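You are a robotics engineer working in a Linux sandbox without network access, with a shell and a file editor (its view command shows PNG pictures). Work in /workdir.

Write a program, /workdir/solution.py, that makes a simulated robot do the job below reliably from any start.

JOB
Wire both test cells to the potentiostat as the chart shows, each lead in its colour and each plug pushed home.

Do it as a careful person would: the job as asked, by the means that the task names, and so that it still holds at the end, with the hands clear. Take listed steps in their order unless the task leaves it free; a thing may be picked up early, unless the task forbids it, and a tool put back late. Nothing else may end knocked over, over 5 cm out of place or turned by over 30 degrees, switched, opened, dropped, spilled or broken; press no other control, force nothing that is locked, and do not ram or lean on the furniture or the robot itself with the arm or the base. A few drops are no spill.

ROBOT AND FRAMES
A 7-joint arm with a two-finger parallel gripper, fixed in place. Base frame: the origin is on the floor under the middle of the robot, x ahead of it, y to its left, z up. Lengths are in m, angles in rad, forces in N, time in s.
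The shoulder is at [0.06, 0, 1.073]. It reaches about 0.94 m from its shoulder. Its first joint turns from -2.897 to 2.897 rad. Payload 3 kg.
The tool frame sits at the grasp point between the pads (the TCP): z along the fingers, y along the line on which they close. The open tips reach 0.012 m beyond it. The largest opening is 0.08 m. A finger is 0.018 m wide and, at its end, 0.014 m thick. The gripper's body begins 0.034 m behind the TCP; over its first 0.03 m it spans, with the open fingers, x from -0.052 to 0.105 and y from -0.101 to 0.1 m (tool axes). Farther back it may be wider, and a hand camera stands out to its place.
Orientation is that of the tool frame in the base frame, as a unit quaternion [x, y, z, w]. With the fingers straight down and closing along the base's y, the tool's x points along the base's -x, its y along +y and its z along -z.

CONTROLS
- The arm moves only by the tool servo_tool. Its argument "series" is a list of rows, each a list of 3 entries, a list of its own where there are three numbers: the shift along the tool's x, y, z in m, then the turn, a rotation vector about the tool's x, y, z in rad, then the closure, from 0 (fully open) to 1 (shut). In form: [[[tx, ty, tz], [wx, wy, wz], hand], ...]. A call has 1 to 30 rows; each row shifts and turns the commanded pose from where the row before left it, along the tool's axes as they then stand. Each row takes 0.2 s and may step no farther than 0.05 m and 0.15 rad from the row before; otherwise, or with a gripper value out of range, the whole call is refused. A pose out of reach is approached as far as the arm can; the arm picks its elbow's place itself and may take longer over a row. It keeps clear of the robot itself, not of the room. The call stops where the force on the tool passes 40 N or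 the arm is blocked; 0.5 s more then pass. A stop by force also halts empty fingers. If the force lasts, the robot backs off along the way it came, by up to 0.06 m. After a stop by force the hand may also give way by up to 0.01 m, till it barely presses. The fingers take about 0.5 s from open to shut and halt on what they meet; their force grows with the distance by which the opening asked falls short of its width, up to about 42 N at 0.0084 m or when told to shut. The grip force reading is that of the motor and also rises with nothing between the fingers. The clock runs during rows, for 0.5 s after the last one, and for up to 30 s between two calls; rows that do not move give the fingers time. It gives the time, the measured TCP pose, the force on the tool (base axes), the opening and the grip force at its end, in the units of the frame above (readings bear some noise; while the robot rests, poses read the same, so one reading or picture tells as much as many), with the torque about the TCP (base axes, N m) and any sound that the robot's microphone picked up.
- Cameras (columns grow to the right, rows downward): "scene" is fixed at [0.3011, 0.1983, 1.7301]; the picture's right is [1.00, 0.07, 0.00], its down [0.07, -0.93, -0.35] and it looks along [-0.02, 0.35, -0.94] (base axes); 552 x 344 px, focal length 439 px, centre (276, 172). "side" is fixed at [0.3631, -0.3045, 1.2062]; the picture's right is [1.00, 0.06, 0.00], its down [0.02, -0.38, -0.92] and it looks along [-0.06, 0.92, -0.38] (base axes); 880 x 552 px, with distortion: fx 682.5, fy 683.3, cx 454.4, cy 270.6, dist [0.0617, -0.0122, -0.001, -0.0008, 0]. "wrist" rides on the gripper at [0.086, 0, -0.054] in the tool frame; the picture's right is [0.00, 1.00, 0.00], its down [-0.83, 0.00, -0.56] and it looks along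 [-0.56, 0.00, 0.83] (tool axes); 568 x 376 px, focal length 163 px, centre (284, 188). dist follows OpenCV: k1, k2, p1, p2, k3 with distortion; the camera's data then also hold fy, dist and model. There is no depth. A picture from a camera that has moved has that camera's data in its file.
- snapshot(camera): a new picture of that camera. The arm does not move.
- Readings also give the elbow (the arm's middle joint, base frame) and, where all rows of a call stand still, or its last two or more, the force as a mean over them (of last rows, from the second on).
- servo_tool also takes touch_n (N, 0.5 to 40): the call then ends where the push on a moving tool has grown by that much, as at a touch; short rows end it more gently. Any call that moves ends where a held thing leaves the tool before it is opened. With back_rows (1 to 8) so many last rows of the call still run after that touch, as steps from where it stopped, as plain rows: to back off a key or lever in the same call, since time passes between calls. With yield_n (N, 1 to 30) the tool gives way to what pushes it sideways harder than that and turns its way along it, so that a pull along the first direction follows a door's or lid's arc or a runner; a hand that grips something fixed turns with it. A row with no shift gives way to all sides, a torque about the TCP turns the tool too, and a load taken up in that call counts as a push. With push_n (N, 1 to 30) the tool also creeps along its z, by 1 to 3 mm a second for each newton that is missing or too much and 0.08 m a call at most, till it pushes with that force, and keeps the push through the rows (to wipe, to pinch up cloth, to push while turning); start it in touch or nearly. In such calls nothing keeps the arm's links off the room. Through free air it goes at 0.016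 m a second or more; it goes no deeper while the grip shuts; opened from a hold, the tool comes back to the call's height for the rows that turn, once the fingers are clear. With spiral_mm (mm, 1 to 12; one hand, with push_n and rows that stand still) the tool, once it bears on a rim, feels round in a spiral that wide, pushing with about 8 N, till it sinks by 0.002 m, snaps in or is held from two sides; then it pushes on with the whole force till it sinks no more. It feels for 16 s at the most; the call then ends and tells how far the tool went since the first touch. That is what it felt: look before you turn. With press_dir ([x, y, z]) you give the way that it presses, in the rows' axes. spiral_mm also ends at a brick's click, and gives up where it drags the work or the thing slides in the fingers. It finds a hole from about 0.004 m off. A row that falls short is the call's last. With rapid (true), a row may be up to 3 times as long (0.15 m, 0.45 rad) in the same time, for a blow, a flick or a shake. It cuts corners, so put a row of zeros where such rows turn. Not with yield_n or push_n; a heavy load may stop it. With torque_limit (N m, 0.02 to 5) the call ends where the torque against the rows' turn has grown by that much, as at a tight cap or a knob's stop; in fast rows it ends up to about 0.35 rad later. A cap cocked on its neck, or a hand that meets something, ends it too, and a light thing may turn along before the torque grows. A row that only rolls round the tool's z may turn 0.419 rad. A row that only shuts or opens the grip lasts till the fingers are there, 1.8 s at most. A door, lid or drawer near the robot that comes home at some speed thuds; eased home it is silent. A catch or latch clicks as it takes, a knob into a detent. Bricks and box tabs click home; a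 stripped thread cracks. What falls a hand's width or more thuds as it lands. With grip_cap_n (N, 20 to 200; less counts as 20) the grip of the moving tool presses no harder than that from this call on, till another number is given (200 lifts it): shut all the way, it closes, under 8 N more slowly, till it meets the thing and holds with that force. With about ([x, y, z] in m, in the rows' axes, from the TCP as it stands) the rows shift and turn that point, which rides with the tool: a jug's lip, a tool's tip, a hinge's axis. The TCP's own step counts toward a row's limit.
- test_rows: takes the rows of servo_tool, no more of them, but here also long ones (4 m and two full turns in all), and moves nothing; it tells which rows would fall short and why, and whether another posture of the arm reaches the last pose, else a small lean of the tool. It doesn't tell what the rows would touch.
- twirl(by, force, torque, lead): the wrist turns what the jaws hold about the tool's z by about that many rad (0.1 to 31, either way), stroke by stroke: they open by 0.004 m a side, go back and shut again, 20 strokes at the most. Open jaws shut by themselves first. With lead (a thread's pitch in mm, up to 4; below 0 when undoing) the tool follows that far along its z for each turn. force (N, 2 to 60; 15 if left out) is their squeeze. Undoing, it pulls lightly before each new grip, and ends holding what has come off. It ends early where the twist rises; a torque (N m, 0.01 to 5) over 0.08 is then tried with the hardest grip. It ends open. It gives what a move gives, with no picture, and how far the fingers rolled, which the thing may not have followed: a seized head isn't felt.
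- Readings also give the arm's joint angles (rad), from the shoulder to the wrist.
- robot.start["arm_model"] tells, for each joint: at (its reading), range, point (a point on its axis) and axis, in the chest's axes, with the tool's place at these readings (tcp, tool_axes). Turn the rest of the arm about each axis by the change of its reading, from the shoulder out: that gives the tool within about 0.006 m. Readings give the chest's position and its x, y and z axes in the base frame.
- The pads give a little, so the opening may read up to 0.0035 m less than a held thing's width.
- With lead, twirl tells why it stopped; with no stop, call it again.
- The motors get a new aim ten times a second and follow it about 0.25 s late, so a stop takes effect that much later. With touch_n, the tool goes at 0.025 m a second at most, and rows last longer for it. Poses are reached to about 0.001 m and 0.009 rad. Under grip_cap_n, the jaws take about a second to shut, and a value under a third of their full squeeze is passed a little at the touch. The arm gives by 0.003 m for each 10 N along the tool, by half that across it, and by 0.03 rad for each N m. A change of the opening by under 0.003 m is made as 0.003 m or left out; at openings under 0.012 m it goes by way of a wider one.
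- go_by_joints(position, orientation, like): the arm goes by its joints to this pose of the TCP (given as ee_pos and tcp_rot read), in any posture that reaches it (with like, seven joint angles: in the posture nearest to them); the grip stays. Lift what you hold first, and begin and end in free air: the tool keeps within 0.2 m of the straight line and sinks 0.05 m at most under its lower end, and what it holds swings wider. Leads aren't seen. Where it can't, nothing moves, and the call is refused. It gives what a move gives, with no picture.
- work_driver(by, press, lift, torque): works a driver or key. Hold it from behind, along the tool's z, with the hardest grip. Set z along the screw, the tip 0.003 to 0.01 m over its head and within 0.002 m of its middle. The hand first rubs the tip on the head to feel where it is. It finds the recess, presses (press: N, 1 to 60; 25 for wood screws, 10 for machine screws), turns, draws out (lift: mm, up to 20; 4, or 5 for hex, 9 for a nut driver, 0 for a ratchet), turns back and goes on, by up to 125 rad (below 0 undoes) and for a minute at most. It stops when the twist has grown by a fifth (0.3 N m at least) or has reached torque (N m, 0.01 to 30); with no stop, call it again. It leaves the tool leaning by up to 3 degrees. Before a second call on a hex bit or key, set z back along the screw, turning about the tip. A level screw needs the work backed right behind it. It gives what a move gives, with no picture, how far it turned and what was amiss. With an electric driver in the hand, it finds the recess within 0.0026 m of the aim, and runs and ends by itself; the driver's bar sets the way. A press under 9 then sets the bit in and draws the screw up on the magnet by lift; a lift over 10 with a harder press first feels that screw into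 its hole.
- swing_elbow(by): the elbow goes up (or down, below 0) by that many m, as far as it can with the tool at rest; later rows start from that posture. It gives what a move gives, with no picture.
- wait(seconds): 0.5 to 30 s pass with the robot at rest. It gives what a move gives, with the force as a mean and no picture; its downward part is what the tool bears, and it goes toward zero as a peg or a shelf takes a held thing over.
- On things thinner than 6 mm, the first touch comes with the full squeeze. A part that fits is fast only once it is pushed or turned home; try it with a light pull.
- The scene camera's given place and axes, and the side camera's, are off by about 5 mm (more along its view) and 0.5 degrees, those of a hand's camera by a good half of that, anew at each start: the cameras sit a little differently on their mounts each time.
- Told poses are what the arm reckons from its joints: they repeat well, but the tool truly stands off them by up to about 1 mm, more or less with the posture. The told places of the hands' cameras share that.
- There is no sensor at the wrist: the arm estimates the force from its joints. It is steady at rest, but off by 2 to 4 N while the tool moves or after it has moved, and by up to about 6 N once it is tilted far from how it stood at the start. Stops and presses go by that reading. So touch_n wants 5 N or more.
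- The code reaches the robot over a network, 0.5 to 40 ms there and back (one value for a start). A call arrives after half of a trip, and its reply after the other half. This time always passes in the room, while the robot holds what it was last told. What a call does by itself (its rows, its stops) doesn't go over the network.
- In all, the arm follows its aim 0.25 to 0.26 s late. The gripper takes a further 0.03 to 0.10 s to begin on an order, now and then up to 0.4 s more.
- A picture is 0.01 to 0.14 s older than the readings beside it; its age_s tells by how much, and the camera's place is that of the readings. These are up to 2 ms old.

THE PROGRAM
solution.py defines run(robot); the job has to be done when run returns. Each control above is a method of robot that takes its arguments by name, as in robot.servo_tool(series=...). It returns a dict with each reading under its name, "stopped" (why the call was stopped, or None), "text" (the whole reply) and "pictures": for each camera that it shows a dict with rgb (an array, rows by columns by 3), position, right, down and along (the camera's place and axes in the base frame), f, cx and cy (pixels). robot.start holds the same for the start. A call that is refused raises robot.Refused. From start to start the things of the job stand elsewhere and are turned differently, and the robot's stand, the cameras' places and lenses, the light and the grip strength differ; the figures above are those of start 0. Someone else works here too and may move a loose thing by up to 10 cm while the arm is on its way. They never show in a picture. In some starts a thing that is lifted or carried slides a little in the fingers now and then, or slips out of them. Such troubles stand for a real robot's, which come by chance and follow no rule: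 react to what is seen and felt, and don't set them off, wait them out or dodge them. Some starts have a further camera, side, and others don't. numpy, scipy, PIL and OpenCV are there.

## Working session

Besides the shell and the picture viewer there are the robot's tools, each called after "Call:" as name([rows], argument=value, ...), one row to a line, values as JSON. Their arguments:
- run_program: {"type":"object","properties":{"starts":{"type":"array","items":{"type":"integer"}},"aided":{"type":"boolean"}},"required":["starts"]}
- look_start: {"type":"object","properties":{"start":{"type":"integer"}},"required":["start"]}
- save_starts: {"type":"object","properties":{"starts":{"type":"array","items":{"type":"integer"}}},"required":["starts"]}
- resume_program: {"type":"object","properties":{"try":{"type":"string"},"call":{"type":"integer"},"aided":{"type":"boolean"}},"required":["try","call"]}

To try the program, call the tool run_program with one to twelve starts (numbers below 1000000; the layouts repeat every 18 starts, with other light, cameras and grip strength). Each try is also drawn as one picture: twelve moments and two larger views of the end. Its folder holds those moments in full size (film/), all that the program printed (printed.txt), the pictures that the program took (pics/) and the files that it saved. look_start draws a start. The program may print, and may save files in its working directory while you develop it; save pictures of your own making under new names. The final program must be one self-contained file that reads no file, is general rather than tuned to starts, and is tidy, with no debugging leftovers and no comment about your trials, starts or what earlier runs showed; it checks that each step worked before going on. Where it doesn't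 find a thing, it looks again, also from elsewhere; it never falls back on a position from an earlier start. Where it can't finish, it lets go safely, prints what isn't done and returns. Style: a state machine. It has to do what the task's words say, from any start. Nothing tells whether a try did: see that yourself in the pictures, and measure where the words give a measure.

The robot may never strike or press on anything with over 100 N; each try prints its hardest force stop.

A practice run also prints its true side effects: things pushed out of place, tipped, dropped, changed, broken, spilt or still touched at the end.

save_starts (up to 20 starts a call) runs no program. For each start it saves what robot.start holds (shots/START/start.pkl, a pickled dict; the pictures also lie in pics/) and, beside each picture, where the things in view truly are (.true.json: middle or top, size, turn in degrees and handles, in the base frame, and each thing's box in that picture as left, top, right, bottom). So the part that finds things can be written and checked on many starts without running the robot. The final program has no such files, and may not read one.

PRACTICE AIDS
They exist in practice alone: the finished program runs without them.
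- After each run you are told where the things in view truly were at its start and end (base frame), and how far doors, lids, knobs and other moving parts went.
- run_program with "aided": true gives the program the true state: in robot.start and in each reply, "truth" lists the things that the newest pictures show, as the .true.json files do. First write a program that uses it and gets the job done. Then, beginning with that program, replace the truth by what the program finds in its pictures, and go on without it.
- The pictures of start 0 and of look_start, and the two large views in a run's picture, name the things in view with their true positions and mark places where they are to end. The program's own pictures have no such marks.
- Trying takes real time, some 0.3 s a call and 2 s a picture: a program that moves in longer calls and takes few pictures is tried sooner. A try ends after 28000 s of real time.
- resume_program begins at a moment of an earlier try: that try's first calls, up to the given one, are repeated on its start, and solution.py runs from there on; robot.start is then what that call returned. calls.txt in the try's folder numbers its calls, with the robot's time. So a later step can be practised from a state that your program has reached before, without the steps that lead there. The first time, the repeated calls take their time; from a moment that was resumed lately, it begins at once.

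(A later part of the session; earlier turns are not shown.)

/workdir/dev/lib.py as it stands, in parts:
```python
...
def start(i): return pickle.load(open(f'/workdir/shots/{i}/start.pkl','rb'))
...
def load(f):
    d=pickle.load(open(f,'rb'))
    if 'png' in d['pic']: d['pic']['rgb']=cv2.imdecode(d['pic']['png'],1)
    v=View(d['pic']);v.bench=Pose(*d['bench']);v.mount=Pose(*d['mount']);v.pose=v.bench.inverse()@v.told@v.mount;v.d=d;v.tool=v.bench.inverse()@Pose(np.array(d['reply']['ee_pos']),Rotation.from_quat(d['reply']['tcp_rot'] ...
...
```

Call:
run_program(starts=[601,602,603,604,605,606,607,608,609,610,611,612], aided=false)

```text
start 601: the program ran to its end; ended at 769 s after 433 calls; force stops 0; side effects: none; picture: runs/038_start601/film.png
truly, at the start (base frame, m): green lead middle [0.402, 0.435, 0.739]; green plug middle [0.497, 0.496, 0.743], turned -73.0 degrees; green plug middle [0.514, 0.438, 0.743], turned -73.0 degrees; blue lead middle [0.496, 0.387, 0.739]; blue plug middle [0.61, 0.403, 0.743], turned -104.0 degrees; blue plug middle [0.595, 0.345, 0.743], turned -104.0 degrees; red lead middle [0.458, 0.639, 0.739]; red plug middle [0.569, 0.658, 0.743], turned -96.0 degrees; red plug middle [0.563, 0.598, 0.743], turned -96.0 degrees; green lead middle [0.443, -0.016, 0.739]; green plug middle [0.546, 0.028, 0.743], turned -83.0 degrees; green plug middle [0.553, -0.032, 0.743], turned -83.0 degrees; blue lead middle [0.452, 0.206, 0.739]; blue plug middle [0.547, 0.266, 0.743], turned -73.0 degrees; blue plug middle [0.564, 0.209, 0.743], turned -73.0 degrees; red lead middle [0.506, 0.121, 0.739]
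truly, at the end (base frame, m): green lead middle [0.563, 0.509, 0.757]; green plug middle [0.663, 0.58, 0.78], turned -90.0 degrees; green plug middle [0.663, 0.435, 0.78], turned -90.0 degrees; blue lead middle [0.574, 0.505, 0.763]; blue plug middle [0.663, 0.62, 0.78], turned -90.0 degrees; blue plug middle [0.663, 0.395, 0.78], turned -90.0 degrees; red lead middle [0.576, 0.448, 0.776]; red plug middle [0.663, 0.355, 0.78], turned -90.0 degrees; red plug middle [0.663, 0.54, 0.78], turned -90.0 degrees; green lead middle [0.574, 0.182, 0.779]; green plug middle [0.663, 0.09, 0.78], turned -90.0 degrees; green plug middle [0.663, 0.275, 0.78], turned -90.0 degrees; blue lead middle [0.573, 0.123, 0.764]; blue plug middle [0.663, 0.235, 0.78], turned -90.0 degrees; blue plug middle [0.663, 0.01, 0.78], turned -90.0 degrees; red lead middle [0.563, 0.123, 0.758]
Both cells are wired and all plugs are home.

start 602: the program ran to its end; ended at 929 s after 523 calls; force stops 0; side effects: none; picture: runs/038_start602/film.png
truly, at the start (base frame, m): green lead middle [0.434, 0.536, 0.74]; green plug middle [0.545, 0.52, 0.743], turned -114.0 degrees; green plug middle [0.52, 0.465, 0.743], turned -114.0 degrees; blue lead middle [0.406, 0.392, 0.739]; blue plug middle [0.518, 0.4, 0.743], turned -102.0 degrees; blue plug middle [0.506, 0.341, 0.743], turned -102.0 degrees; red lead middle [0.367, 0.554, 0.739]; red plug middle [0.44, 0.639, 0.743], turned -56.0 degrees; red plug middle [0.474, 0.589, 0.743], turned -56.0 degrees; green lead middle [0.402, 0.058, 0.739]; green plug middle [0.51, 0.028, 0.743], turned -122.0 degrees; green plug middle [0.479, -0.023, 0.743], turned -122.0 degrees; blue lead middle [0.434, 0.231, 0.74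]; blue plug middle [0.538, 0.28, 0.743], turned -78.0 degrees; blue plug middle [0.542, 0.224, 0.743], turned -76.0 degrees; red lead middle [0.446, 0.159, 0.74]
truly, at the end (base frame, m): green lead middle [0.513, 0.507, 0.757]; green plug middle [0.613, 0.58, 0.78], turned -90.0 degrees; green plug middle [0.613, 0.435, 0.78], turned -90.0 degrees; blue lead middle [0.525, 0.508, 0.762]; blue plug middle [0.613, 0.62, 0.78], turned -90.0 degrees; blue plug middle [0.613, 0.395, 0.78], turned -90.0 degrees; red lead middle [0.519, 0.451, 0.77]; red plug middle [0.613, 0.355, 0.78], turned -90.0 degrees; red plug middle [0.613, 0.54, 0.78], turned -90.0 degrees; green lead middle [0.523, 0.182, 0.779]; green plug middle [0.613, 0.09, 0.78], turned -90.0 degrees; green plug middle [0.613, 0.275, 0.78], turned -90.0 degrees; blue lead middle [0.523, 0.124, 0.764]; blue plug middle [0.613, 0.235, 0.78], turned -90.0 degrees; blue plug middle [0.613, 0.01, 0.78], turned -91.0 degrees; red lead middle [0.513, 0.123, 0.758]
A plug had to be drawn clear first.
A plug had to be drawn clear first.
Both cells are wired and all plugs are home.

start 603: the program ran to its end; ended at 1013 s after 557 calls; force stops 0; side effects: none; picture: runs/038_start603/film.png
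truly, at the start (base frame, m): green lead middle [0.587, 0.058, 0.739]; green plug middle [0.679, -0.007, 0.743], turned -141.0 degrees; green plug middle [0.632, -0.045, 0.743], turned -141.0 degrees; blue lead middle [0.562, -0.074, 0.739]; blue plug middle [0.668, -0.112, 0.743], turned -125.0 degrees; blue plug middle [0.634, -0.161, 0.743], turned -125.0 degrees; red lead middle [0.696, 0.113, 0.739]; red plug middle [0.801, 0.073, 0.743], turned -126.0 degrees; red plug middle [0.765, 0.025, 0.743], turned -126.0 degrees; green lead middle [0.238, -0.34, 0.739]; green plug middle [0.347, -0.368, 0.743], turned -120.0 degrees; green plug middle [0.316, -0.42, 0.743], turned -120.0 degrees; blue lead middle [0.451, -0.185, 0.739]; blue plug middle [0.561, -0.201, 0.743], turned -113.0 degrees; blue plug middle [0.541, -0.253, 0.743], turned -114.0 degrees; red lead middle [0.344, -0.309, 0.74]
truly, at the end (base frame, m): green lead middle [0.686, -0.039, 0.758]; green plug middle [0.808, -0.059, 0.78], turned -135.0 degrees; green plug middle [0.706, -0.161, 0.78], turned -135.0 degrees; blue lead middle [0.694, -0.046, 0.764]; blue plug middle [0.836, -0.03, 0.78], turned -135.0 degrees; blue plug middle [0.677, -0.189, 0.78], turned -135.0 degrees; red lead middle [0.653, -0.09, 0.778]; red plug middle [0.649, -0.218, 0.78], turned -135.0 degrees; red plug middle [0.78, -0.087, 0.78], turned -135.0 degrees; green lead middle [0.464, -0.278, 0.779]; green plug middle [0.462, -0.405, 0.78], turned -135.0 degrees; green plug middle [0.592, -0.274, 0.78], turned -134.0 degrees; blue lead middle [0.421, -0.319, 0.764]; blue plug middle [0.564, -0.303, 0.78], turned -135.0 degrees; blue plug middle [0.405, -0.462, 0.78], turned -135.0 degrees; red lead middle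 [0.424, -0.32, 0.764]
A plug had to be drawn clear first.
Both cells are wired and all plugs are home.

start 604: the program ran to its end; ended at 974 s after 531 calls; force stops 1, the hardest at 40 N; side effects: none; picture: runs/038_start604/film.png
truly, at the start (base frame, m): green lead middle [0.008, 0.5, 0.739]; green plug middle [0.029, 0.611, 0.743], turned -26.0 degrees; green plug middle [0.082, 0.584, 0.743], turned -26.0 degrees; blue lead middle [0.15, 0.506, 0.739]; blue plug middle [0.179, 0.615, 0.743], turned -31.0 degrees; blue plug middle [0.231, 0.584, 0.743], turned -31.0 degrees; red lead middle [-0.108, 0.66, 0.739]; red plug middle [-0.028, 0.739, 0.743], turned -61.0 degrees; red plug middle [0.001, 0.686, 0.743], turned -61.0 degrees; green lead middle [0.27, 0.222, 0.739]; green plug middle [0.36, 0.289, 0.743], turned -69.0 degrees; green plug middle [0.381, 0.233, 0.743], turned -69.0 degrees; blue lead middle [0.201, 0.45, 0.743]; blue plug middle [0.255, 0.548, 0.743], turned -45.0 degrees; blue plug middle [0.298, 0.506, 0.743], turned -45.0 degrees; red lead middle [0.19, 0.321, 0.739]
truly, at the end (base frame, m): green lead middle [0.075, 0.651, 0.757]; green plug middle [0.094, 0.773, 0.78], turned -45.0 degrees; green plug middle [0.196, 0.67, 0.78], turned -45.0 degrees; blue lead middle [0.082, 0.659, 0.763]; blue plug middle [0.066, 0.801, 0.78], turned -45.0 degrees; blue plug middle [0.225, 0.642, 0.78], turned -46.0 degrees; red lead middle [0.124, 0.618, 0.777]; red plug middle [0.253, 0.614, 0.78], turned -46.0 degrees; red plug middle [0.122, 0.744, 0.78], turned -45.0 degrees; green lead middle [0.311, 0.432, 0.774]; green plug middle [0.44, 0.426, 0.78], turned -45.0 degrees; green plug middle [0.31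, 0.557, 0.78], turned -45.0 degrees; blue lead middle [0.355, 0.387, 0.759]; blue plug middle [0.338, 0.529, 0.78], turned -45.0 degrees; blue plug middle [0.497, 0.37, 0.78], turned -46.0 degrees; red lead middle [0.396, 0.407, 0.797]
The arm did not get past the camera's mast.
A plug had to be drawn clear first.
Both cells are wired and all plugs are home.

start 605: the program ran to its end; ended at 867 s after 558 calls; force stops 0; side effects: none; picture: runs/038_start605/film.png
truly, at the start (base frame, m): green lead middle [0.068, 0.526, 0.739]; green plug middle [0.118, 0.626, 0.743], turned -42.0 degrees; green plug middle [0.163, 0.586, 0.743], turned -42.0 degrees; blue lead middle [0.161, 0.446, 0.739]; blue plug middle [0.2, 0.551, 0.743], turned -36.0 degrees; blue plug middle [0.249, 0.516, 0.743], turned -36.0 degrees; red lead middle [-0.093, 0.554, 0.738]; red plug middle [-0.029, 0.646, 0.743], turned -50.0 degrees; red plug middle [0.009, 0.6, 0.743], turned -50.0 degrees; green lead middle [0.329, 0.177, 0.739]; green plug middle [0.402, 0.262, 0.743], turned -56.0 degrees; green plug middle [0.435, 0.213, 0.743], turned -56.0 degrees; blue lead middle [0.229, 0.333, 0.739]; blue plug middle [0.257, 0.441, 0.743], turned -30.0 degrees; blue plug middle [0.309, 0.411, 0.743], turned -30.0 degrees; red lead middle [0.267, 0.258, 0.739]
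truly, at the end (base frame, m): green lead middle [0.11, 0.616, 0.758]; green plug middle [0.129, 0.738, 0.78], turned -45.0 degrees; green plug middle [0.232, 0.635, 0.78], turned -45.0 degrees; blue lead middle [0.117, 0.624, 0.764]; blue plug middle [0.101, 0.766, 0.78], turned -45.0 degrees; blue plug middle [0.26, 0.607, 0.78], turned -45.0 degrees; red lead middle [0.161, 0.581, 0.779]; red plug middle [0.288, 0.578, 0.78], turned -45.0 degrees; red plug middle [0.158, 0.709, 0.78], turned -45.0 degrees; green lead middle [0.347, 0.394, 0.778]; green plug middle [0.476, 0.391, 0.78], turned -45.0 degrees; green plug middle [0.345, 0.522, 0.78], turned -45.0 degrees; blue lead middle [0.39, 0.351, 0.764]; blue plug middle [0.373, 0.493, 0.78], turned -45.0 degrees; blue plug middle [0.532, 0.334, 0.78], turned -45.0 degrees; red lead middle [0.382, 0.343, 0.758]
A plug had to be drawn clear first.
Both cells are wired and all plugs are home.

start 606: the program ran to its end; ended at 759 s after 423 calls; force stops 1, the hardest at 40 N; side effects: none; picture: runs/038_start606/film.png
truly, at the start (base frame, m): green lead middle [0.375, 0.466, 0.739]; green plug middle [0.494, 0.473, 0.743], turned -97.0 degrees; green plug middle [0.468, 0.428, 0.743], turned -93.0 degrees; blue lead middle [0.444, 0.341, 0.739]; blue plug middle [0.556, 0.345, 0.743], turned -104.0 degrees; blue plug middle [0.543, 0.286, 0.743], turned -104.0 degrees; red lead middle [0.41, 0.634, 0.739]; red plug middle [0.519, 0.61, 0.743], turned -118.0 degrees; red plug middle [0.492, 0.556, 0.743], turned -118.0 degrees; green lead middle [0.368, 0.035, 0.739]; green plug middle [0.477, 0.01, 0.743], turned -119.0 degrees; green plug middle [0.448, -0.042, 0.743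], turned -119.0 degrees; blue lead middle [0.393, 0.2, 0.739]; blue plug middle [0.499, 0.237, 0.743], turned -86.0 degrees; blue plug middle [0.503, 0.177, 0.743], turned -86.0 degrees; red lead middle [0.454, 0.048, 0.745]
truly, at the end (base frame, m): green lead middle [0.513, 0.457, 0.757]; green plug middle [0.613, 0.53, 0.78], turned -90.0 degrees; green plug middle [0.613, 0.385, 0.78], turned -90.0 degrees; blue lead middle [0.524, 0.458, 0.763]; blue plug middle [0.613, 0.57, 0.78], turned -90.0 degrees; blue plug middle [0.613, 0.345, 0.78], turned -90.0 degrees; red lead middle [0.525, 0.398, 0.777]; red plug middle [0.613, 0.305, 0.78], turned -90.0 degrees; red plug middle [0.613, 0.49, 0.78], turned -90.0 degrees; green lead middle [0.529, 0.136, 0.769]; green plug middle [0.613, 0.04, 0.78], turned -90.0 degrees; green plug middle [0.613, 0.225, 0.78], turned -90.0 degrees; blue lead middle [0.543, 0.081, 0.777]; blue plug middle [0.613, 0.185, 0.78], turned -90.0 degrees; blue plug middle [0.613, -0.04, 0.78], turned -90.0 degrees; red lead middle [0.577, 0.122, 0.801]
Both cells are wired and all plugs are home.

start 607: the program ran to its end; ended at 960 s after 524 calls; force stops 0; side effects: none; picture: runs/038_start607/film.png
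truly, at the start (base frame, m): green lead middle [0.016, 0.521, 0.739]; green plug middle [0.054, 0.626, 0.743], turned -36.0 degrees; green plug middle [0.103, 0.591, 0.743], turned -36.0 degrees; blue lead middle [0.112, 0.45, 0.739]; blue plug middle [0.158, 0.552, 0.743], turned -40.0 degrees; blue plug middle [0.204, 0.514, 0.743], turned -40.0 degrees; red lead middle [-0.092, 0.779, 0.738]; red plug middle [0.011, 0.821, 0.743], turned -83.0 degrees; red plug middle [0.019, 0.762, 0.743], turned -83.0 degrees; green lead middle [0.388, 0.252, 0.739]; green plug middle [0.417, 0.361, 0.743], turned -31.0 degrees; green plug middle [0.468, 0.33, 0.743], turned -31.0 degrees; blue lead middle [0.238, 0.415, 0.739]; blue plug middle [0.277, 0.519, 0.743], turned -35.0 degrees; blue plug middle [0.327, 0.485, 0.743], turned -35.0 degrees; red lead middle [0.277, 0.296, 0.739]
truly, at the end (base frame, m): green lead middle [0.076, 0.65, 0.756]; green plug middle [0.094, 0.773, 0.78], turned -44.0 degrees; green plug middle [0.197, 0.67, 0.78], turned -45.0 degrees; blue lead middle [0.096, 0.672, 0.77]; blue plug middle [0.225, 0.642, 0.78], turned -45.0 degrees; blue plug middle [0.066, 0.801, 0.78], turned -45.0 degrees; red lead middle [0.127, 0.619, 0.775]; red plug middle [0.253, 0.614, 0.78], turned -45.0 degrees; red plug middle [0.122, 0.744, 0.78], turned -45.0 degrees; green lead middle [0.321, 0.432, 0.774]; green plug middle [0.441, 0.426, 0.78], turned -45.0 degrees; green plug middle [0.31, 0.557, 0.78], turned -44.0 degrees; blue lead middle [0.357, 0.394, 0.77]; blue plug middle [0.497, 0.37, 0.78], turned -45.0 degrees; blue plug middle [0.338, 0.529, 0.78], turned -45.0 degrees; red lead middle [0.347, 0.379, 0.758]
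Both cells are wired and all plugs are home.

start 608: the program ran to its end; ended at 998 s after 613 calls; force stops 0; side effects: none; picture: runs/038_start608/film.png
truly, at the start (base frame, m): green lead middle [0.441, 0.424, 0.739]; green plug middle [0.544, 0.468, 0.743], turned -83.0 degrees; green plug middle [0.551, 0.408, 0.743], turned -83.0 degrees; blue lead middle [0.434, 0.301, 0.74]; blue plug middle [0.535, 0.343, 0.743], turned -84.0 degrees; blue plug middle [0.547, 0.289, 0.743], turned -83.0 degrees; red lead middle [0.327, 0.588, 0.738]; red plug middle [0.436, 0.561, 0.743], turned -119.0 degrees; red plug middle [0.407, 0.509, 0.743], turned -119.0 degrees; green lead middle [0.431, -0.075, 0.739]; green plug middle [0.523, -0.011, 0.743], turned -71.0 degrees; green plug middle [0.543, -0.068, 0.743], turned -71.0 degrees; blue lead middle [0.461, 0.234, 0.74]; blue plug middle [0.568, 0.237, 0.743], turned -108.0 degrees; blue plug middle [0.563, 0.175, 0.743], turned -105.0 degrees; red lead middle [0.429, 0.066, 0.739]
truly, at the end (base frame, m): green lead middle [0.513, 0.458, 0.758]; green plug middle [0.613, 0.53, 0.78], turned -90.0 degrees; green plug middle [0.613, 0.385, 0.78], turned -90.0 degrees; blue lead middle [0.523, 0.458, 0.764]; blue plug middle [0.613, 0.57, 0.78], turned -90.0 degrees; blue plug middle [0.613, 0.345, 0.78], turned -91.0 degrees; red lead middle [0.524, 0.398, 0.779]; red plug middle [0.613, 0.305, 0.78], turned -90.0 degrees; red plug middle [0.613, 0.49, 0.78], turned -90.0 degrees; green lead middle [0.525, 0.132, 0.779]; green plug middle [0.613, 0.04, 0.78], turned -90.0 degrees; green plug middle [0.613, 0.225, 0.78], turned -90.0 degrees; blue lead middle [0.524, 0.072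, 0.763]; blue plug middle [0.613, 0.185, 0.78], turned -90.0 degrees; blue plug middle [0.613, -0.04, 0.78], turned -90.0 degrees; red lead middle [0.513, 0.074, 0.757]
Both cells are wired and all plugs are home.

start 609: the program ran to its end; ended at 841 s after 462 calls; force stops 0; side effects: none; picture: runs/038_start609/film.png
truly, at the start (base frame, m): green lead middle [0.078, 0.617, 0.739]; green plug middle [0.154, 0.7, 0.743], turned -58.0 degrees; green plug middle [0.185, 0.649, 0.743], turned -58.0 degrees; blue lead middle [0.169, 0.514, 0.739]; blue plug middle [0.237, 0.604, 0.743], turned -53.0 degrees; blue plug middle [0.273, 0.556, 0.743], turned -53.0 degrees; red lead middle [-0.04, 0.641, 0.739]; red plug middle [0.023, 0.734, 0.743], turned -50.0 degrees; red plug middle [0.062, 0.688, 0.743], turned -50.0 degrees; green lead middle [0.412, 0.268, 0.739]; green plug middle [0.508, 0.325, 0.743], turned -75.0 degrees; green plug middle [0.524, 0.267, 0.743], turned -75.0 degrees; blue lead middle [0.27, 0.365, 0.739]; blue plug middle [0.31, 0.47, 0.743], turned -36.0 degrees; blue plug middle [0.358, 0.434, 0.743], turned -36.0 degrees; red lead middle [0.365, 0.253, 0.74]
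truly, at the end (base frame, m): green lead middle [0.145, 0.651, 0.757]; green plug middle [0.165, 0.773, 0.78], turned -45.0 degrees; green plug middle [0.267, 0.67, 0.78], turned -45.0 degrees; blue lead middle [0.152, 0.659, 0.764]; blue plug middle [0.137, 0.801, 0.78], turned -45.0 degrees; blue plug middle [0.296, 0.642, 0.78], turned -45.0 degrees; red lead middle [0.195, 0.617, 0.778]; red plug middle [0.324, 0.614, 0.78], turned -45.0 degrees; red plug middle [0.193, 0.744, 0.78], turned -45.0 degrees; green lead middle [0.383, 0.428, 0.778]; green plug middle [0.511, 0.426, 0.78], turned -45.0 degrees; green plug middle [0.381, 0.557, 0.78], turned -45.0 degrees; blue lead middle [0.425, 0.386, 0.764]; blue plug middle [0.409, 0.528, 0.78], turned -44.0 degrees; blue plug middle [0.568, 0.37, 0.78], turned -46.0 degrees; red lead middle [0.417, 0.379, 0.758]
Both cells are wired and all plugs are home.

start 610: the program ran to its end; ended at 988 s after 528 calls; force stops 1, the hardest at 40 N; side effects: none; picture: runs/038_start610/film.png
truly, at the start (base frame, m): green lead middle [0.035, 0.484, 0.739]; green plug middle [0.067, 0.592, 0.743], turned -33.0 degrees; green plug middle [0.118, 0.559, 0.743], turned -33.0 degrees; blue lead middle [0.147, 0.501, 0.739]; blue plug middle [0.178, 0.609, 0.743], turned -32.0 degrees; blue plug middle [0.229, 0.578, 0.743], turned -32.0 degrees; red lead middle [0.022, 0.611, 0.739]; red plug middle [0.028, 0.723, 0.743], turned -19.0 degrees; red plug middle [0.085, 0.704, 0.743], turned -19.0 degrees; green lead middle [0.382, 0.173, 0.74]; green plug middle [0.442, 0.269, 0.743], turned -48.0 degrees; green plug middle [0.482, 0.222, 0.743], turned -48.0 degrees; blue lead middle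 [0.171, 0.398, 0.739]; blue plug middle [0.271, 0.449, 0.743], turned -78.0 degrees; blue plug middle [0.283, 0.39, 0.743], turned -78.0 degrees; red lead middle [0.374, 0.267, 0.739]
truly, at the end (base frame, m): green lead middle [0.111, 0.615, 0.757]; green plug middle [0.13, 0.737, 0.78], turned -45.0 degrees; green plug middle [0.232, 0.635, 0.78], turned -45.0 degrees; blue lead middle [0.117, 0.624, 0.762]; blue plug middle [0.101, 0.766, 0.78], turned -45.0 degrees; blue plug middle [0.26, 0.607, 0.78], turned -45.0 degrees; red lead middle [0.16, 0.582, 0.778]; red plug middle [0.289, 0.578, 0.78], turned -45.0 degrees; red plug middle [0.158, 0.709, 0.78], turned -45.0 degrees; green lead middle [0.348, 0.393, 0.777]; green plug middle [0.476, 0.391, 0.78], turned -45.0 degrees; green plug middle [0.345, 0.522, 0.78], turned -45.0 degrees; blue lead middle [0.39, 0.351, 0.764]; blue plug middle [0.373, 0.493, 0.78], turned -45.0 degrees; blue plug middle [0.532, 0.334, 0.78], turned -45.0 degrees; red lead middle [0.382, 0.343, 0.758]
The fingers did not shut on the plug alone.
Both cells are wired and all plugs are home.

start 611: the program ran to its end; ended at 906 s after 500 calls; force stops 0; side effects: none; picture: runs/038_start611/film.png
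truly, at the start (base frame, m): green lead middle [-0.047, 0.545, 0.739]; green plug middle [0.045, 0.609, 0.743], turned -71.0 degrees; green plug middle [0.064, 0.552, 0.743], turned -71.0 degrees; blue lead middle [0.101, 0.502, 0.739]; blue plug middle [0.173, 0.588, 0.743], turned -56.0 degrees; blue plug middle [0.207, 0.539, 0.743], turned -56.0 degrees; red lead middle [-0.097, 0.715, 0.739]; red plug middle [-0.006, 0.781, 0.743], turned -70.0 degrees; red plug middle [0.015, 0.724, 0.743], turned -70.0 degrees; green lead middle [0.358, 0.246, 0.739]; green plug middle [0.396, 0.352, 0.743], turned -36.0 degrees; green plug middle [0.445, 0.317, 0.743], turned -36.0 degrees; blue lead middle [0.24, 0.407, 0.739]; blue plug middle [0.257, 0.517, 0.743], turned -27.0 degrees; blue plug middle [0.312, 0.493, 0.743], turned -24.0 degrees; red lead middle [0.227, 0.353, 0.74]
truly, at the end (base frame, m): green lead middle [0.074, 0.651, 0.758]; green plug middle [0.094, 0.773, 0.78], turned -45.0 degrees; green plug middle [0.196, 0.67, 0.78], turned -45.0 degrees; blue lead middle [0.082, 0.658, 0.764]; blue plug middle [0.066, 0.801, 0.78], turned -45.0 degrees; blue plug middle [0.225, 0.642, 0.78], turned -45.0 degrees; red lead middle [0.125, 0.619, 0.779]; red plug middle [0.253, 0.614, 0.78], turned -45.0 degrees; red plug middle [0.122, 0.744, 0.78], turned -45.0 degrees; green lead middle [0.313, 0.429, 0.779]; green plug middle [0.44, 0.426, 0.78], turned -45.0 degrees; green plug middle [0.31, 0.557, 0.78], turned -45.0 degrees; blue lead middle [0.354, 0.386, 0.765]; blue plug middle [0.338, 0.529, 0.78], turned -45.0 degrees; blue plug middle [0.497, 0.37, 0.78], turned -45.0 degrees; red lead middle [0.346, 0.379, 0.758]
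Both cells are wired and all plugs are home.

start 612: the program ran to its end; ended at 785 s after 435 calls; force stops 0; side effects: none; picture: runs/038_start612/film.png
truly, at the start (base frame, m): green lead middle [0.17, 0.591, 0.739]; green plug middle [0.222, 0.69, 0.743], turned -44.0 degrees; green plug middle [0.266, 0.648, 0.743], turned -44.0 degrees; blue lead middle [0.232, 0.507, 0.739]; blue plug middle [0.308, 0.59, 0.743], turned -58.0 degrees; blue plug middle [0.34, 0.539, 0.743], turned -58.0 degrees; red lead middle [0.015, 0.69, 0.739]; red plug middle [0.091, 0.773, 0.743], turned -58.0 degrees; red plug middle [0.123, 0.722, 0.743], turned -58.0 degrees; green lead middle [0.495, 0.292, 0.739]; green plug middle [0.57, 0.375, 0.743], turned -58.0 degrees; green plug middle [0.602, 0.324, 0.743], turned -58.0 degrees; blue lead middle [0.38, 0.4, 0.739]; blue plug middle [0.395, 0.511, 0.743], turned -23.0 degrees; blue plug middle [0.45, 0.488, 0.743], turned -23.0 degrees; red lead middle [0.374, 0.261, 0.739]
truly, at the end (base frame, m): green lead middle [0.216, 0.651, 0.757]; green plug middle [0.236, 0.773, 0.78], turned -45.0 degrees; green plug middle [0.338, 0.67, 0.78], turned -45.0 degrees; blue lead middle [0.224, 0.659, 0.763]; blue plug middle [0.207, 0.801, 0.78], turned -45.0 degrees; blue plug middle [0.366, 0.642, 0.78], turned -45.0 degrees; red lead middle [0.266, 0.618, 0.777]; red plug middle [0.394, 0.614, 0.78], turned -46.0 degrees; red plug middle [0.264, 0.744, 0.78], turned -45.0 degrees; green lead middle [0.454, 0.429, 0.778]; green plug middle [0.582, 0.426, 0.78], turned -45.0 degrees; green plug middle [0.451, 0.557, 0.78], turned -45.0 degrees; blue lead middle [0.496, 0.386, 0.764];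 blue plug middle [0.48, 0.529, 0.78], turned -45.0 degrees; blue plug middle [0.638, 0.37, 0.78], turned -45.0 degrees; red lead middle [0.488, 0.378, 0.758]
Both cells are wired and all plugs are home.
```

```bash
cd /workdir; python dev/ends.py 038; head -20 runs/038_start604/calls.txt; ls runs/038_start604 runs/038_start604/film; cat dev/ends.py
```

```text
1 0.1 s test_rows
2 0.1 s test_rows
3 6.7 s servo_tool
4 13.2 s servo_tool
5 16.9 s servo_tool
6 16.9 s test_rows
7 22.0 s servo_tool
8 22.0 s snapshot
9 23.8 s servo_tool
10 23.8 s snapshot
11 26.0 s servo_tool
12 26.0 s snapshot
13 27.9 s servo_tool
14 27.9 s snapshot
15 30.7 s servo_tool
16 30.7 s snapshot
17 32.9 s servo_tool
18 32.9 s snapshot
19 35.0 s servo_tool
20 35.0 s snapshot
runs/038_start604:
calls.txt
film
film.png
pics
printed.txt
solution.py

runs/038_start604/film:
00_0s.png
01_42s.png
02_66s.png
03_104s.png
04_159s.png
05_234s.png
06_299s.png
07_420s.png
08_578s.png
09_771s.png
10_860s.png
11_974s.png
"""ends.py RUN: tile the last survey's picture of the right-hand side for each start of a run."""
import sys, glob, json, cv2, numpy as np
tiles = []
for d in sorted(glob.glob(f'/workdir/runs/{sys.argv[1]}_start*')):
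    js = sorted(glob.glob(d + '/pics/*_wrist.json'), key=lambda p: int(p.split('/')[-1].split('_')[0]))[-11:]
    cams = [json.load(open(j)) for j in js]
    # bench x runs against the picture's right; the higher look nearest the right end
    along = np.array([-np.dot(c['position'], cams[-1]['right']) for c in cams])
    zs = np.array([c['position'][2] for c in cams])
    high = [k for k in range(len(cams)) if zs[k] > zs.max() - 0.01]
    k = max(k for k in high if along[k] > along[high].max() - 0.05)
    im = cv2.imread(js[k][:-4] + 'png')[40:290, 150:420]
    im = cv2.resize(cv2.rotate(im, cv2.ROTATE_180), None, fx=1.6, fy=1.6, interpolation=cv2.INTER_CUBIC)
    cv2.putText(im, d.split('start')[-1], (4, 20), 0, 0.7, (0, 255, 255), 2)
    tiles.append(im)
while len(tiles) % 4: tiles.append(tiles[0] * 0)
cv2.imwrite('/workdir/dev/a.png', np.vstack([np.hstack(tiles[i:i + 4]) for i in range(0, len(tiles), 4)]))
```

View /workdir/dev/a.png

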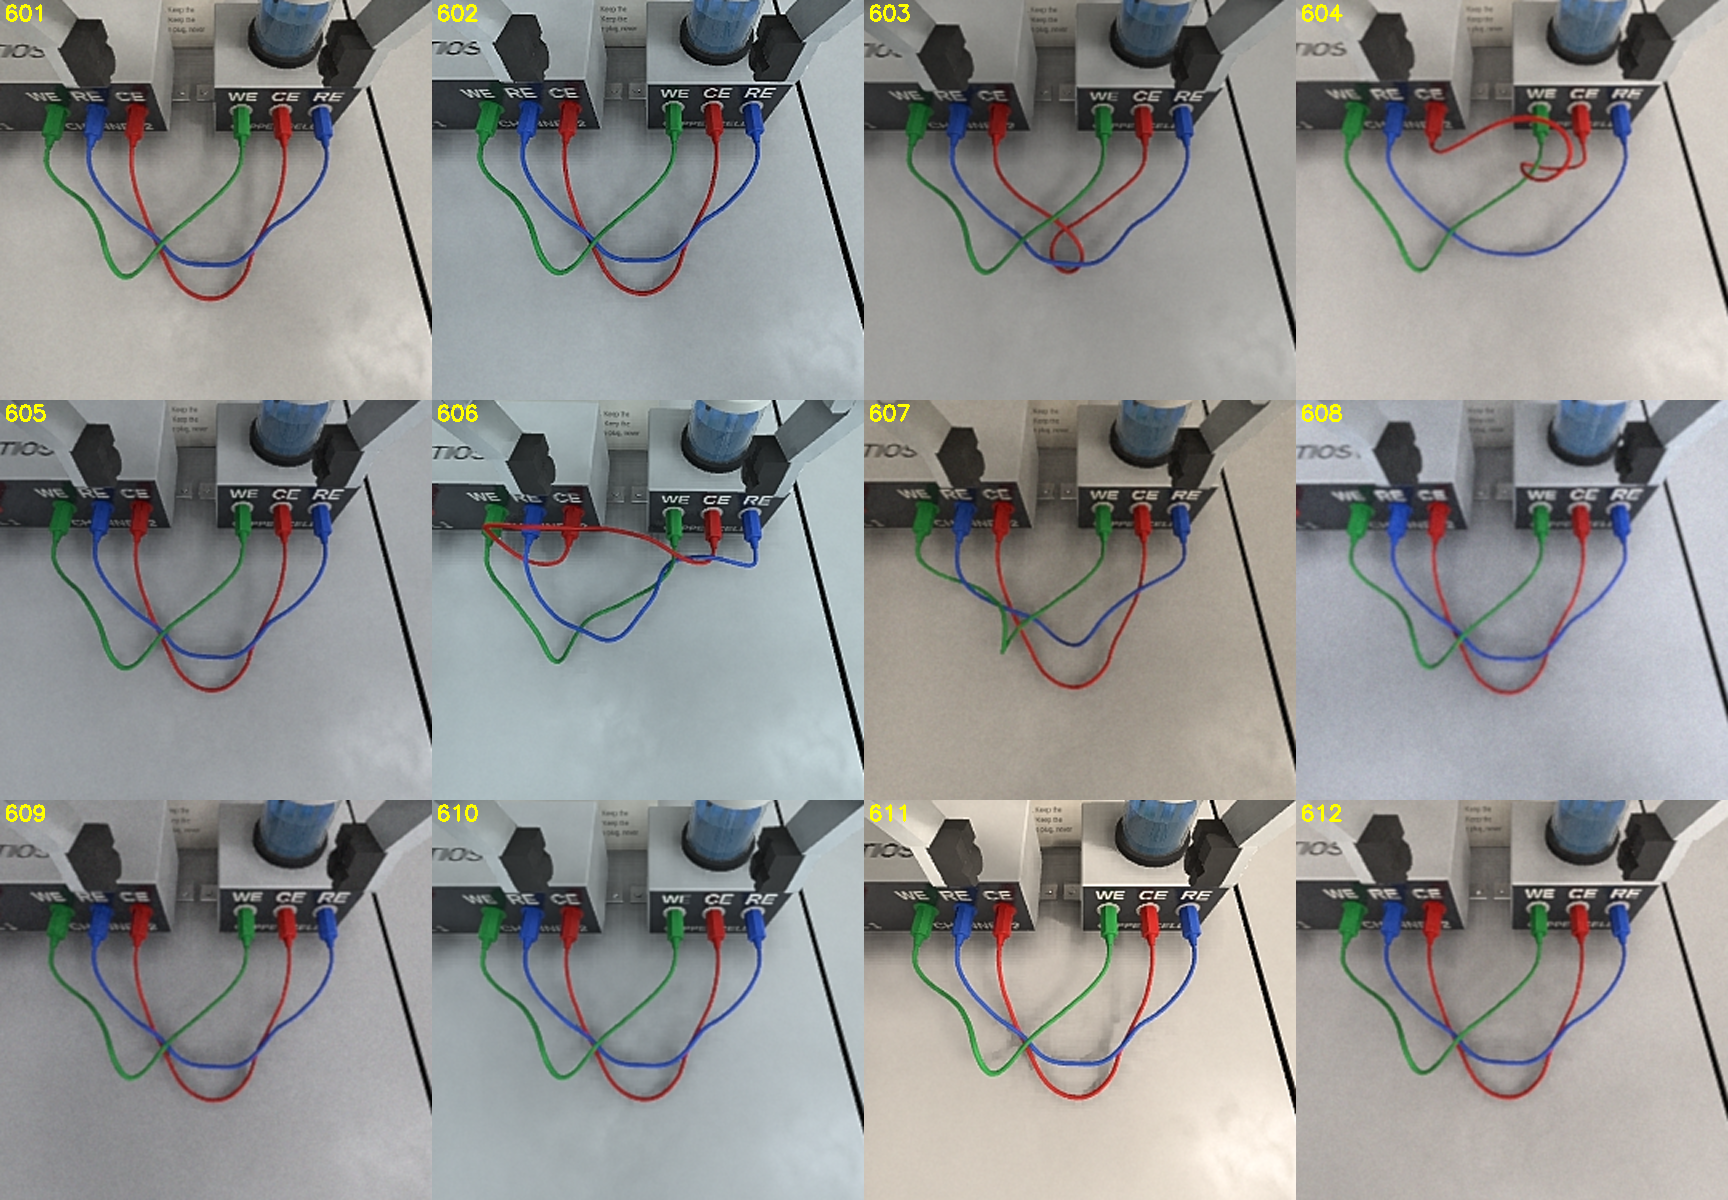

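```bash
cd /workdir; cat > solution.py <<'EOF'
def run(robot):
    print(robot.start['text'][:1500])
EOF
```

```text
(no output)
```

Call:
resume_program(try="038_start604", call=5, aided=true)

```text
start 604: the program ran to its end; ended at 17 s after 0 calls; force stops 1, the hardest at 40 N; side effects: none; picture: runs/039_start604/film.png
truly, at the start (base frame, m): green lead middle [0.008, 0.5, 0.739]; green plug middle [0.029, 0.611, 0.743], turned -26.0 degrees; green plug middle [0.082, 0.584, 0.743], turned -26.0 degrees; blue lead middle [0.15, 0.506, 0.739]; blue plug middle [0.179, 0.615, 0.743], turned -31.0 degrees; blue plug middle [0.231, 0.584, 0.743], turned -31.0 degrees; red lead middle [-0.108, 0.66, 0.739]; red plug middle [-0.028, 0.739, 0.743], turned -61.0 degrees; red plug middle [0.001, 0.686, 0.743], turned -61.0 degrees; green lead middle [0.27, 0.222, 0.739]; green plug middle [0.36, 0.289, 0.743], turned -69.0 degrees; green plug middle [0.381, 0.233, 0.743], turned -69.0 degrees; blue lead middle [0.201, 0.45, 0.743]; blue plug middle [0.255, 0.548, 0.743], turned -45.0 degrees; blue plug middle [0.298, 0.506, 0.743], turned -45.0 degrees; red lead middle [0.19, 0.321, 0.739]
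truly, at the end (base frame, m): green lead middle [0.008, 0.5, 0.739]; green plug middle [0.029, 0.611, 0.743], turned -26.0 degrees; green plug middle [0.082, 0.584, 0.743], turned -26.0 degrees; blue lead middle [0.15, 0.506, 0.739]; blue plug middle [0.179, 0.615, 0.743], turned -31.0 degrees; blue plug middle [0.231, 0.584, 0.743], turned -31.0 degrees; red lead middle [-0.108, 0.66, 0.739]; red plug middle [-0.028, 0.739, 0.743], turned -61.0 degrees; red plug middle [0.001, 0.686, 0.743], turned -61.0 degrees; green lead middle [0.27, 0.222, 0.739]; green plug middle [0.36, 0.289, 0.743], turned -69.0 degrees; green plug middle [0.381, 0.233, 0.743], turned -69.0 degrees; blue lead middle [0.201, 0.45, 0.743]; blue plug middle [0.255, 0.548, 0.743], turned -45.0 degrees; blue plug middle [0.298, 0.506, 0.743], turned -45.0 degrees; red lead middle [0.19, 0.321, 0.739]
time_s: 16.9
ee_pos: [0.1665, 0.2211, 1.8477]
tcp_rot: [-0.35, 0.597, 0.373, 0.618]
ft_force: [-3.8, 1.9, -4.4]
wrist_torque: [0.15, 0.25, -0.27]
finger_gap: 0.08
grasp_force: 0.1
joint angles: [1.131, -0.562, 0.01, 1.14, -0.079, 0.951, 0.063]
elbow: [0.0168, -0.089, 1.384]
joints allow a turn about the tool's z of: [2.269, -4.014]
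chest position: [-0.0002, 0.0, 1.0729]
chest axes: [[1.0, 0.0, 0.0002], [0.0, 1.0, 0.0], [-0.0002, 0.0, 1.0]]
stops so far: 1, the hardest at 40 N
stopped in row 16: the force on the tool passed its limit at 40 N (the readings are from after the stop); the commanded pose is now the measured one
```

```bash
cd /workdir; cp dev/final_038.py solution.py
```

```text
(no output)
```

```bash
cd /workdir; ls runs/039_start604 runs/039_start604/film runs/039_start604/pics | head -40; cat runs/038_start604/pics/000_scene.json; echo; ls runs/038_start604/pics | head; cat runs/038_start604/pics/000_wrist.json
```

```text
runs/039_start604:
calls.txt
film
film.png
printed.txt
solution.py

runs/039_start604/film:
00_0s.png
01_0s.png
02_7s.png
03_7s.png
04_7s.png
05_7s.png
06_13s.png
07_13s.png
08_13s.png
09_13s.png
10_17s.png
11_17s.png
{"position": [0.3465, -0.2008, 1.4104], "right": [0.9573, 0.2891, 0.0], "down": [0.1851, -0.6131, -0.768], "along": [-0.222, 0.7353, -0.6404], "f": 369.5, "cx": 276.0, "cy": 172.0, "age_s": 0.113}
000_scene.json
000_scene.png
000_side.json
000_side.png
000_wrist.json
000_wrist.png
011_wrist.json
011_wrist.png
013_wrist.json
013_wrist.png
{"position": [-0.2461, 0.36, 1.1046], "right": [0.0006, 1.0, 0.0008], "down": [0.8265, -0.0009, 0.5629], "along": [0.5629, 0.0003, -0.8265], "f": 162.9, "cx": 284.0, "cy": 188.0, "age_s": 0.018}ls: cannot access 'runs/039_start604/pics': No such file or directory
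```

View /workdir/runs/039_start604/film.png

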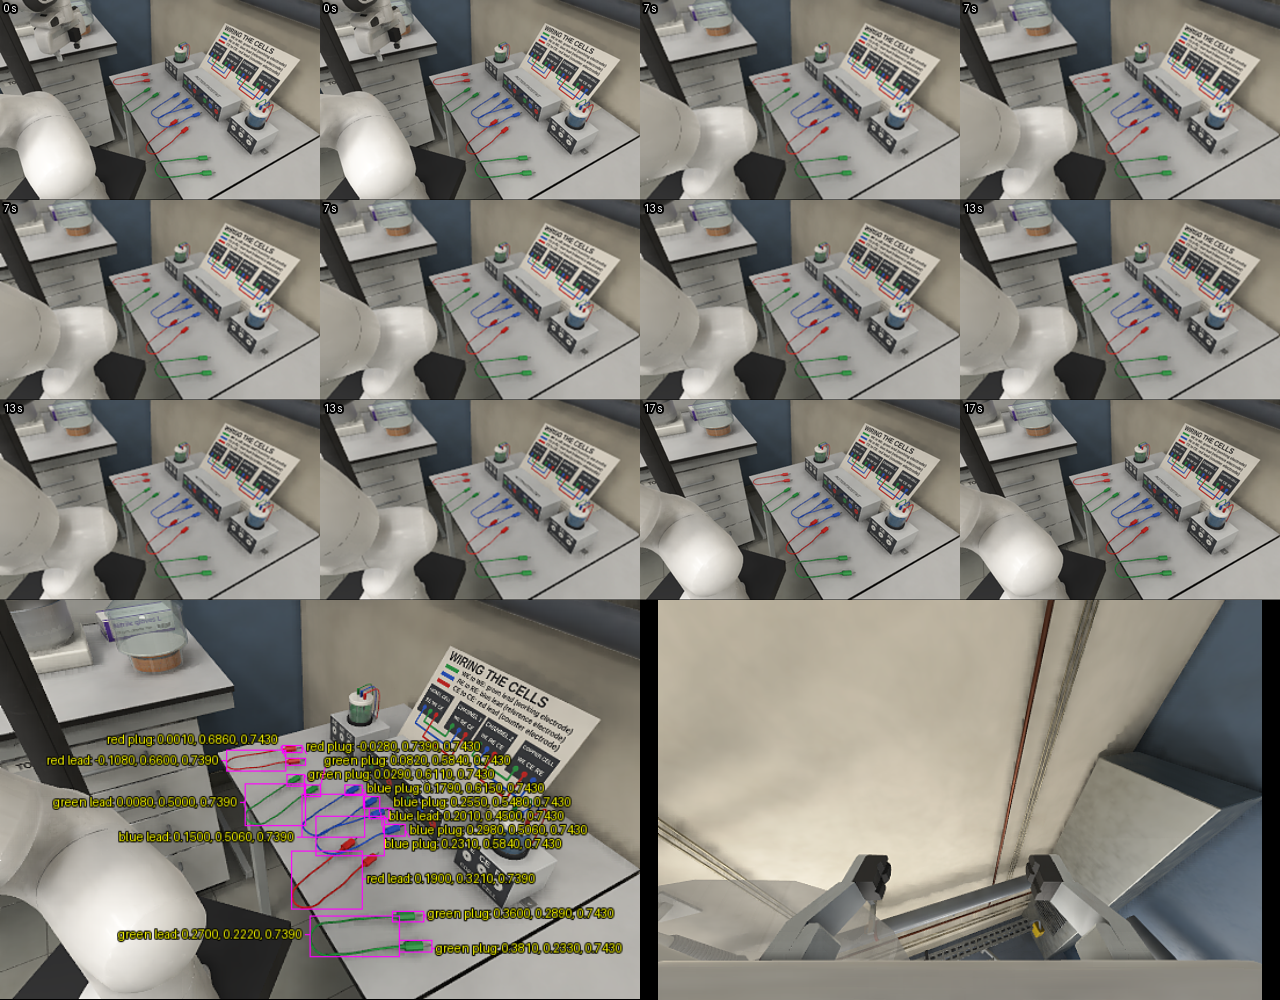

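```bash
cd /workdir; ls -lt dev | head -30; cat dev/probe.py | head -80; ls runs | awk -F_ '{print $1}' | uniq -c | tail -22
```

```text
total 24664
-rw-r--r-- 1 agent agent 2829419 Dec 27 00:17 a.png
-rw-r--r-- 1 agent agent   81778 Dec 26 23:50 final_038.py
-rw-r--r-- 1 agent agent   83256 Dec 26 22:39 all.py
-rw-r--r-- 1 agent agent     976 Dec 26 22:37 t26.py
-rw-r--r-- 1 agent agent     886 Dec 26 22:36 t25.py
-rw-r--r-- 1 agent agent    1875 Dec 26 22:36 offline.py
-rw-r--r-- 1 agent agent     551 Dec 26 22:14 probe.py
-rw-r--r-- 1 agent agent    1141 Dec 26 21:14 ends.py
-rw-r--r-- 1 agent agent 1093781 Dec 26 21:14 b.png
-rw-r--r-- 1 agent agent     916 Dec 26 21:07 fk.py
-rw-r--r-- 1 agent agent   77633 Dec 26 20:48 final_019.py
-rwxr-xr-x 1 agent agent    1771 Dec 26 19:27 final.sh
-rw-r--r-- 1 agent agent    7328 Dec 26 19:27 edit18.py
-rw-r--r-- 1 agent agent     351 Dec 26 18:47 t24.py
-rw-r--r-- 1 agent agent     667 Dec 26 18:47 t23.py
-rwxr-xr-x 1 agent agent     372 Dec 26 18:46 seg.sh
-rw-r--r-- 1 agent agent     480 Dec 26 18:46 t22.py
-rw-r--r-- 1 agent agent    1499 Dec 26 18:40 e6.py
-rw-r--r-- 1 agent agent    1508 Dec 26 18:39 t21.py
-rw-r--r-- 1 agent agent     527 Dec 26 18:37 t20.py
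-rw-r--r-- 1 agent agent     701 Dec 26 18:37 t19.py
-rw-r--r-- 1 agent agent     461 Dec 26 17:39 t18.py
-rwxr-xr-x 1 agent agent     445 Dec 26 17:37 sum2.sh
-rw-r--r-- 1 agent agent    1395 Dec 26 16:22 resume.py
-rw-r--r-- 1 agent agent     350 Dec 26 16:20 t17.py
-rw-r--r-- 1 agent agent    1355 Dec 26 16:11 mkresume.py
-rw-r--r-- 1 agent agent    1006 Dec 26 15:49 t16.py
-rw-r--r-- 1 agent agent     516 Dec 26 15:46 maps2.py
-rw-r--r-- 1 agent agent     661 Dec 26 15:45 t15.py

def run(robot):
    arm = Arm(robot)
    def show(): 
        r = arm.reply; z = arm.pose.axes[:, 2]
        print(r['stopped'] and r['stopped'][:60], r['ee_pos'], 'tilt', round(float(np.arccos(-z[2])), 2), r['ft_force'], r.get('mean force'), r['wrist_torque'], r['finger_gap'], r['joint angles'], r['elbow'])
    show()
    arm.opening = arm.gap
    robot.snapshot(camera='wrist'); robot.snapshot(camera='scene')
    for k in range(6):
        arm.move(shifted(arm.pose, z=-0.003), step=0.003, touch_n=12); show()
    robot.snapshot(camera='wrist')
     12 014
     12 015
      4 016
     12 017
     12 018
     12 019
      1 021
      4 025
      2 026
      1 027
      2 028
      8 029
     12 030
      1 031
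      3 032
      1 033
     12 034
     12 035
      1 036
      1 037
     12 038
      1 039
```

```bash
cd /workdir; python - <<'EOF'
import pickle, glob, numpy as np, json
rows=[]
for p in sorted(glob.glob('shots/*/start.pkl'), key=lambda p:int(p.split('/')[1])):
    s=pickle.load(open(p,'rb'))
    sc=s['pictures']['scene']
    rows.append((int(p.split('/')[1]), s['ee_pos'], np.round(sc['position'],2).tolist(), 'side' in s['pictures']))
for r in rows: print(r)
EOF
```

```text
(0, [0.0645, 0.3696, 1.029], [0.3, 0.2, 1.73], True)
(1, [0.2143, 0.3901, 1.0384], [0.54, -0.31, 1.52], True)
(2, [0.4915, 0.2434, 1.1135], [0.47, -0.27, 1.24], True)
(3, [0.1581, 0.4357, 1.1007], [0.23, -0.38, 1.52], True)
(4, [0.0165, 0.5267, 1.0596], [-0.56, 0.46, 1.16], True)
(5, [0.1748, 0.4281, 1.0737], [-0.5, 0.64, 1.27], True)
(6, [0.0908, 0.416, 1.0349], [0.13, -0.32, 1.46], True)
(7, [0.4345, 0.2159, 1.056], [0.34, 0.87, 1.56], True)
(8, [0.3062, 0.4681, 1.0925], [0.1, -0.2, 1.5], True)
(9, [0.351, -0.4194, 1.0225], [0.76, 0.55, 1.39], True)
(10, [-0.188, 0.4588, 1.0439], [-0.39, 0.78, 1.48], True)
(11, [-0.0578, 0.3821, 1.0319], [-0.56, 0.57, 1.22], True)
(12, [0.2729, 0.4704, 1.0885], [0.21, 0.14, 1.73], True)
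(13, [-0.1776, 0.451, 1.0736], [0.47, -0.13, 1.42], True)
(14, [0.47, 0.1866, 1.1101], [-0.08, 0.9, 1.14], True)
(15, [0.0045, 0.5443, 1.0528], [-0.55, 0.48, 1.22], True)
(16, [0.0273, 0.4469, 1.0166], [-0.5, 0.75, 1.28], True)
(17, [0.1511, 0.4608, 1.0288], [0.29, -0.24, 1.34], True)
(215, [-0.1873, 0.3742, 1.093], [0.39, -0.23, 1.35], True)
(300, [0.1178, 0.4148, 1.031], [0.15, -0.26, 1.53], True)
(301, [0.2827, 0.4449, 1.0618], [0.26, -0.34, 1.06], True)
(302, [0.4462, -0.0708, 1.0633], [0.24, 0.94, 1.39], True)
(303, [0.1253, 0.3715, 1.0949], [0.13, 0.31, 1.76], True)
(304, [0.0321, 0.3883, 1.0527], [0.25, 0.09, 1.71], True)
(305, [-0.0242, 0.4101, 1.0519], [0.19, -0.03, 1.6], True)
(306, [0.5155, 0.1867, 1.0317], [0.37, -0.32, 1.22], True)
(307, [0.4059, 0.1039, 1.0321], [-0.26, 0.49, 1.45], True)
(308, [0.454, 0.2686, 1.0993], [-0.34, 0.59, 1.47], True)
(309, [0.3278, 0.4536, 1.0843], [0.21, -0.0, 1.72], True)
(310, [0.3467, 0.3651, 1.1035], [-0.25, 0.64, 1.59], True)
(311, [-0.0113, 0.4489, 1.0412], [-0.34, 0.75, 1.46], True)
(312, [0.4401, 0.222, 1.0154], [0.14, -0.36, 1.37], True)
(313, [0.1512, 0.4852, 1.0945], [0.31, 0.92, 1.53], True)
(314, [0.0611, 0.3906, 1.0145], [0.01, -0.3, 1.42], True)
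(315, [0.3624, -0.1364, 1.0966], [0.59, 0.57, 1.41], True)
(316, [-0.0639, 0.4054, 1.0163], [-0.61, 0.59, 1.2], True)
(317, [-0.142, 0.3617, 1.1189], [0.3, -0.31, 1.34], True)
(318, [0.2259, 0.4899, 1.0665], [0.33, -0.33, 1.51], True)
(319, [-0.1553, 0.4596, 1.081], [0.21, -0.23, 1.38], True)
(320, [0.3156, 0.3688, 1.1092], [0.3, -0.31, 1.56], True)
(321, [0.3927, 0.3995, 1.0273], [-0.24, 0.71, 1.58], True)
(322, [0.0151, 0.385, 1.0198], [0.33, -0.3, 1.35], True)
(323, [0.3091, 0.3743, 1.1001], [-0.54, 0.58, 1.4], True)
(324, [0.1058, 0.4033, 1.0675], [-0.38, 0.78, 1.37], True)
(325, [0.4253, 0.2342, 1.0221], [-0.29, 0.49, 1.4], True)
(326, [0.1282, 0.4414, 1.0151], [-0.36, 0.75, 1.39], True)
(327, [0.133, 0.38, 1.0888], [0.31, 0.74, 1.61], True)
(328, [0.1626, 0.5135, 1.0415], [-0.51, 0.68, 1.21], True)
(329, [0.1538, 0.4507, 1.1185], [0.25, 0.09, 1.73], True)
(330, [0.2907, 0.4071, 1.106], [0.24, -0.28, 1.51], True)
(331, [0.3667, 0.3575, 1.0396], [0.18, -0.34, 1.37], True)
(332, [0.3894, 0.0788, 1.1101], [0.04, 0.85, 1.42], True)
(333, [0.4491, -0.1859, 1.0926], [0.59, 0.44, 1.57], True)
(334, [0.3978, 0.2777, 1.0272], [-0.63, 0.62, 1.12], True)
(335, [0.3997, 0.2752, 1.0269], [-0.32, 0.72, 1.51], True)
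(336, [0.4022, 0.3895, 1.0177], [0.06, -0.3, 1.41], True)
(337, [-0.0072, 0.4474, 1.0866], [0.33, -0.1, 1.53], True)
(338, [0.4251, 0.3265, 1.0578], [0.16, -0.37, 1.45], True)
(339, [-0.1642, 0.4468, 1.0981], [0.26, -0.3, 1.38], True)
(340, [-0.0992, 0.4757, 1.0482], [0.54, -0.17, 1.44], True)
(341, [0.4044, 0.2681, 1.0383], [-0.63, 0.64, 1.2], True)
(342, [0.1199, 0.4211, 1.0997], [0.47, -0.13, 1.48], True)
(343, [0.2948, 0.4133, 1.1173], [0.52, -0.43, 1.35], True)
(344, [0.3895, 0.1297, 1.0481], [-0.39, 0.51, 1.41], True)
(345, [0.3574, 0.3816, 1.0565], [-0.1, 0.84, 1.09], True)
(346, [0.0644, 0.449, 1.0094], [0.3, -0.23, 1.39], True)
(347, [-0.0848, 0.4836, 1.0441], [0.36, -0.28, 1.42], True)
(348, [0.4264, 0.053, 1.0458], [0.0, -0.4, 1.06], True)
(349, [0.4408, 0.1047, 1.0297], [0.36, 0.83, 1.59], True)
(350, [0.4817, -0.058, 1.011], [-0.06, 0.89, 1.25], True)
(351, [0.2612, -0.3736, 1.1187], [0.67, 0.64, 1.27], True)
(352, [0.3511, 0.3348, 1.0455], [-0.49, 0.68, 1.4], True)
(353, [0.3942, 0.2835, 1.0502], [0.25, -0.35, 1.23], True)
(354, [0.458, 0.1601, 1.0099], [0.01, 0.92, 1.27], True)
(355, [0.0314, 0.5472, 1.0823], [0.25, -0.25, 1.35], True)
(356, [0.459, 0.0211, 1.0455], [0.18, -0.55, 1.08], True)
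(357, [-0.1375, 0.5408, 1.0163], [-0.56, 0.59, 1.14], True)
(358, [0.3507, 0.3504, 1.0648], [-0.51, 0.57, 1.37], True)
(359, [0.4238, 0.3266, 1.0478], [0.42, -0.3, 1.05], True)
```

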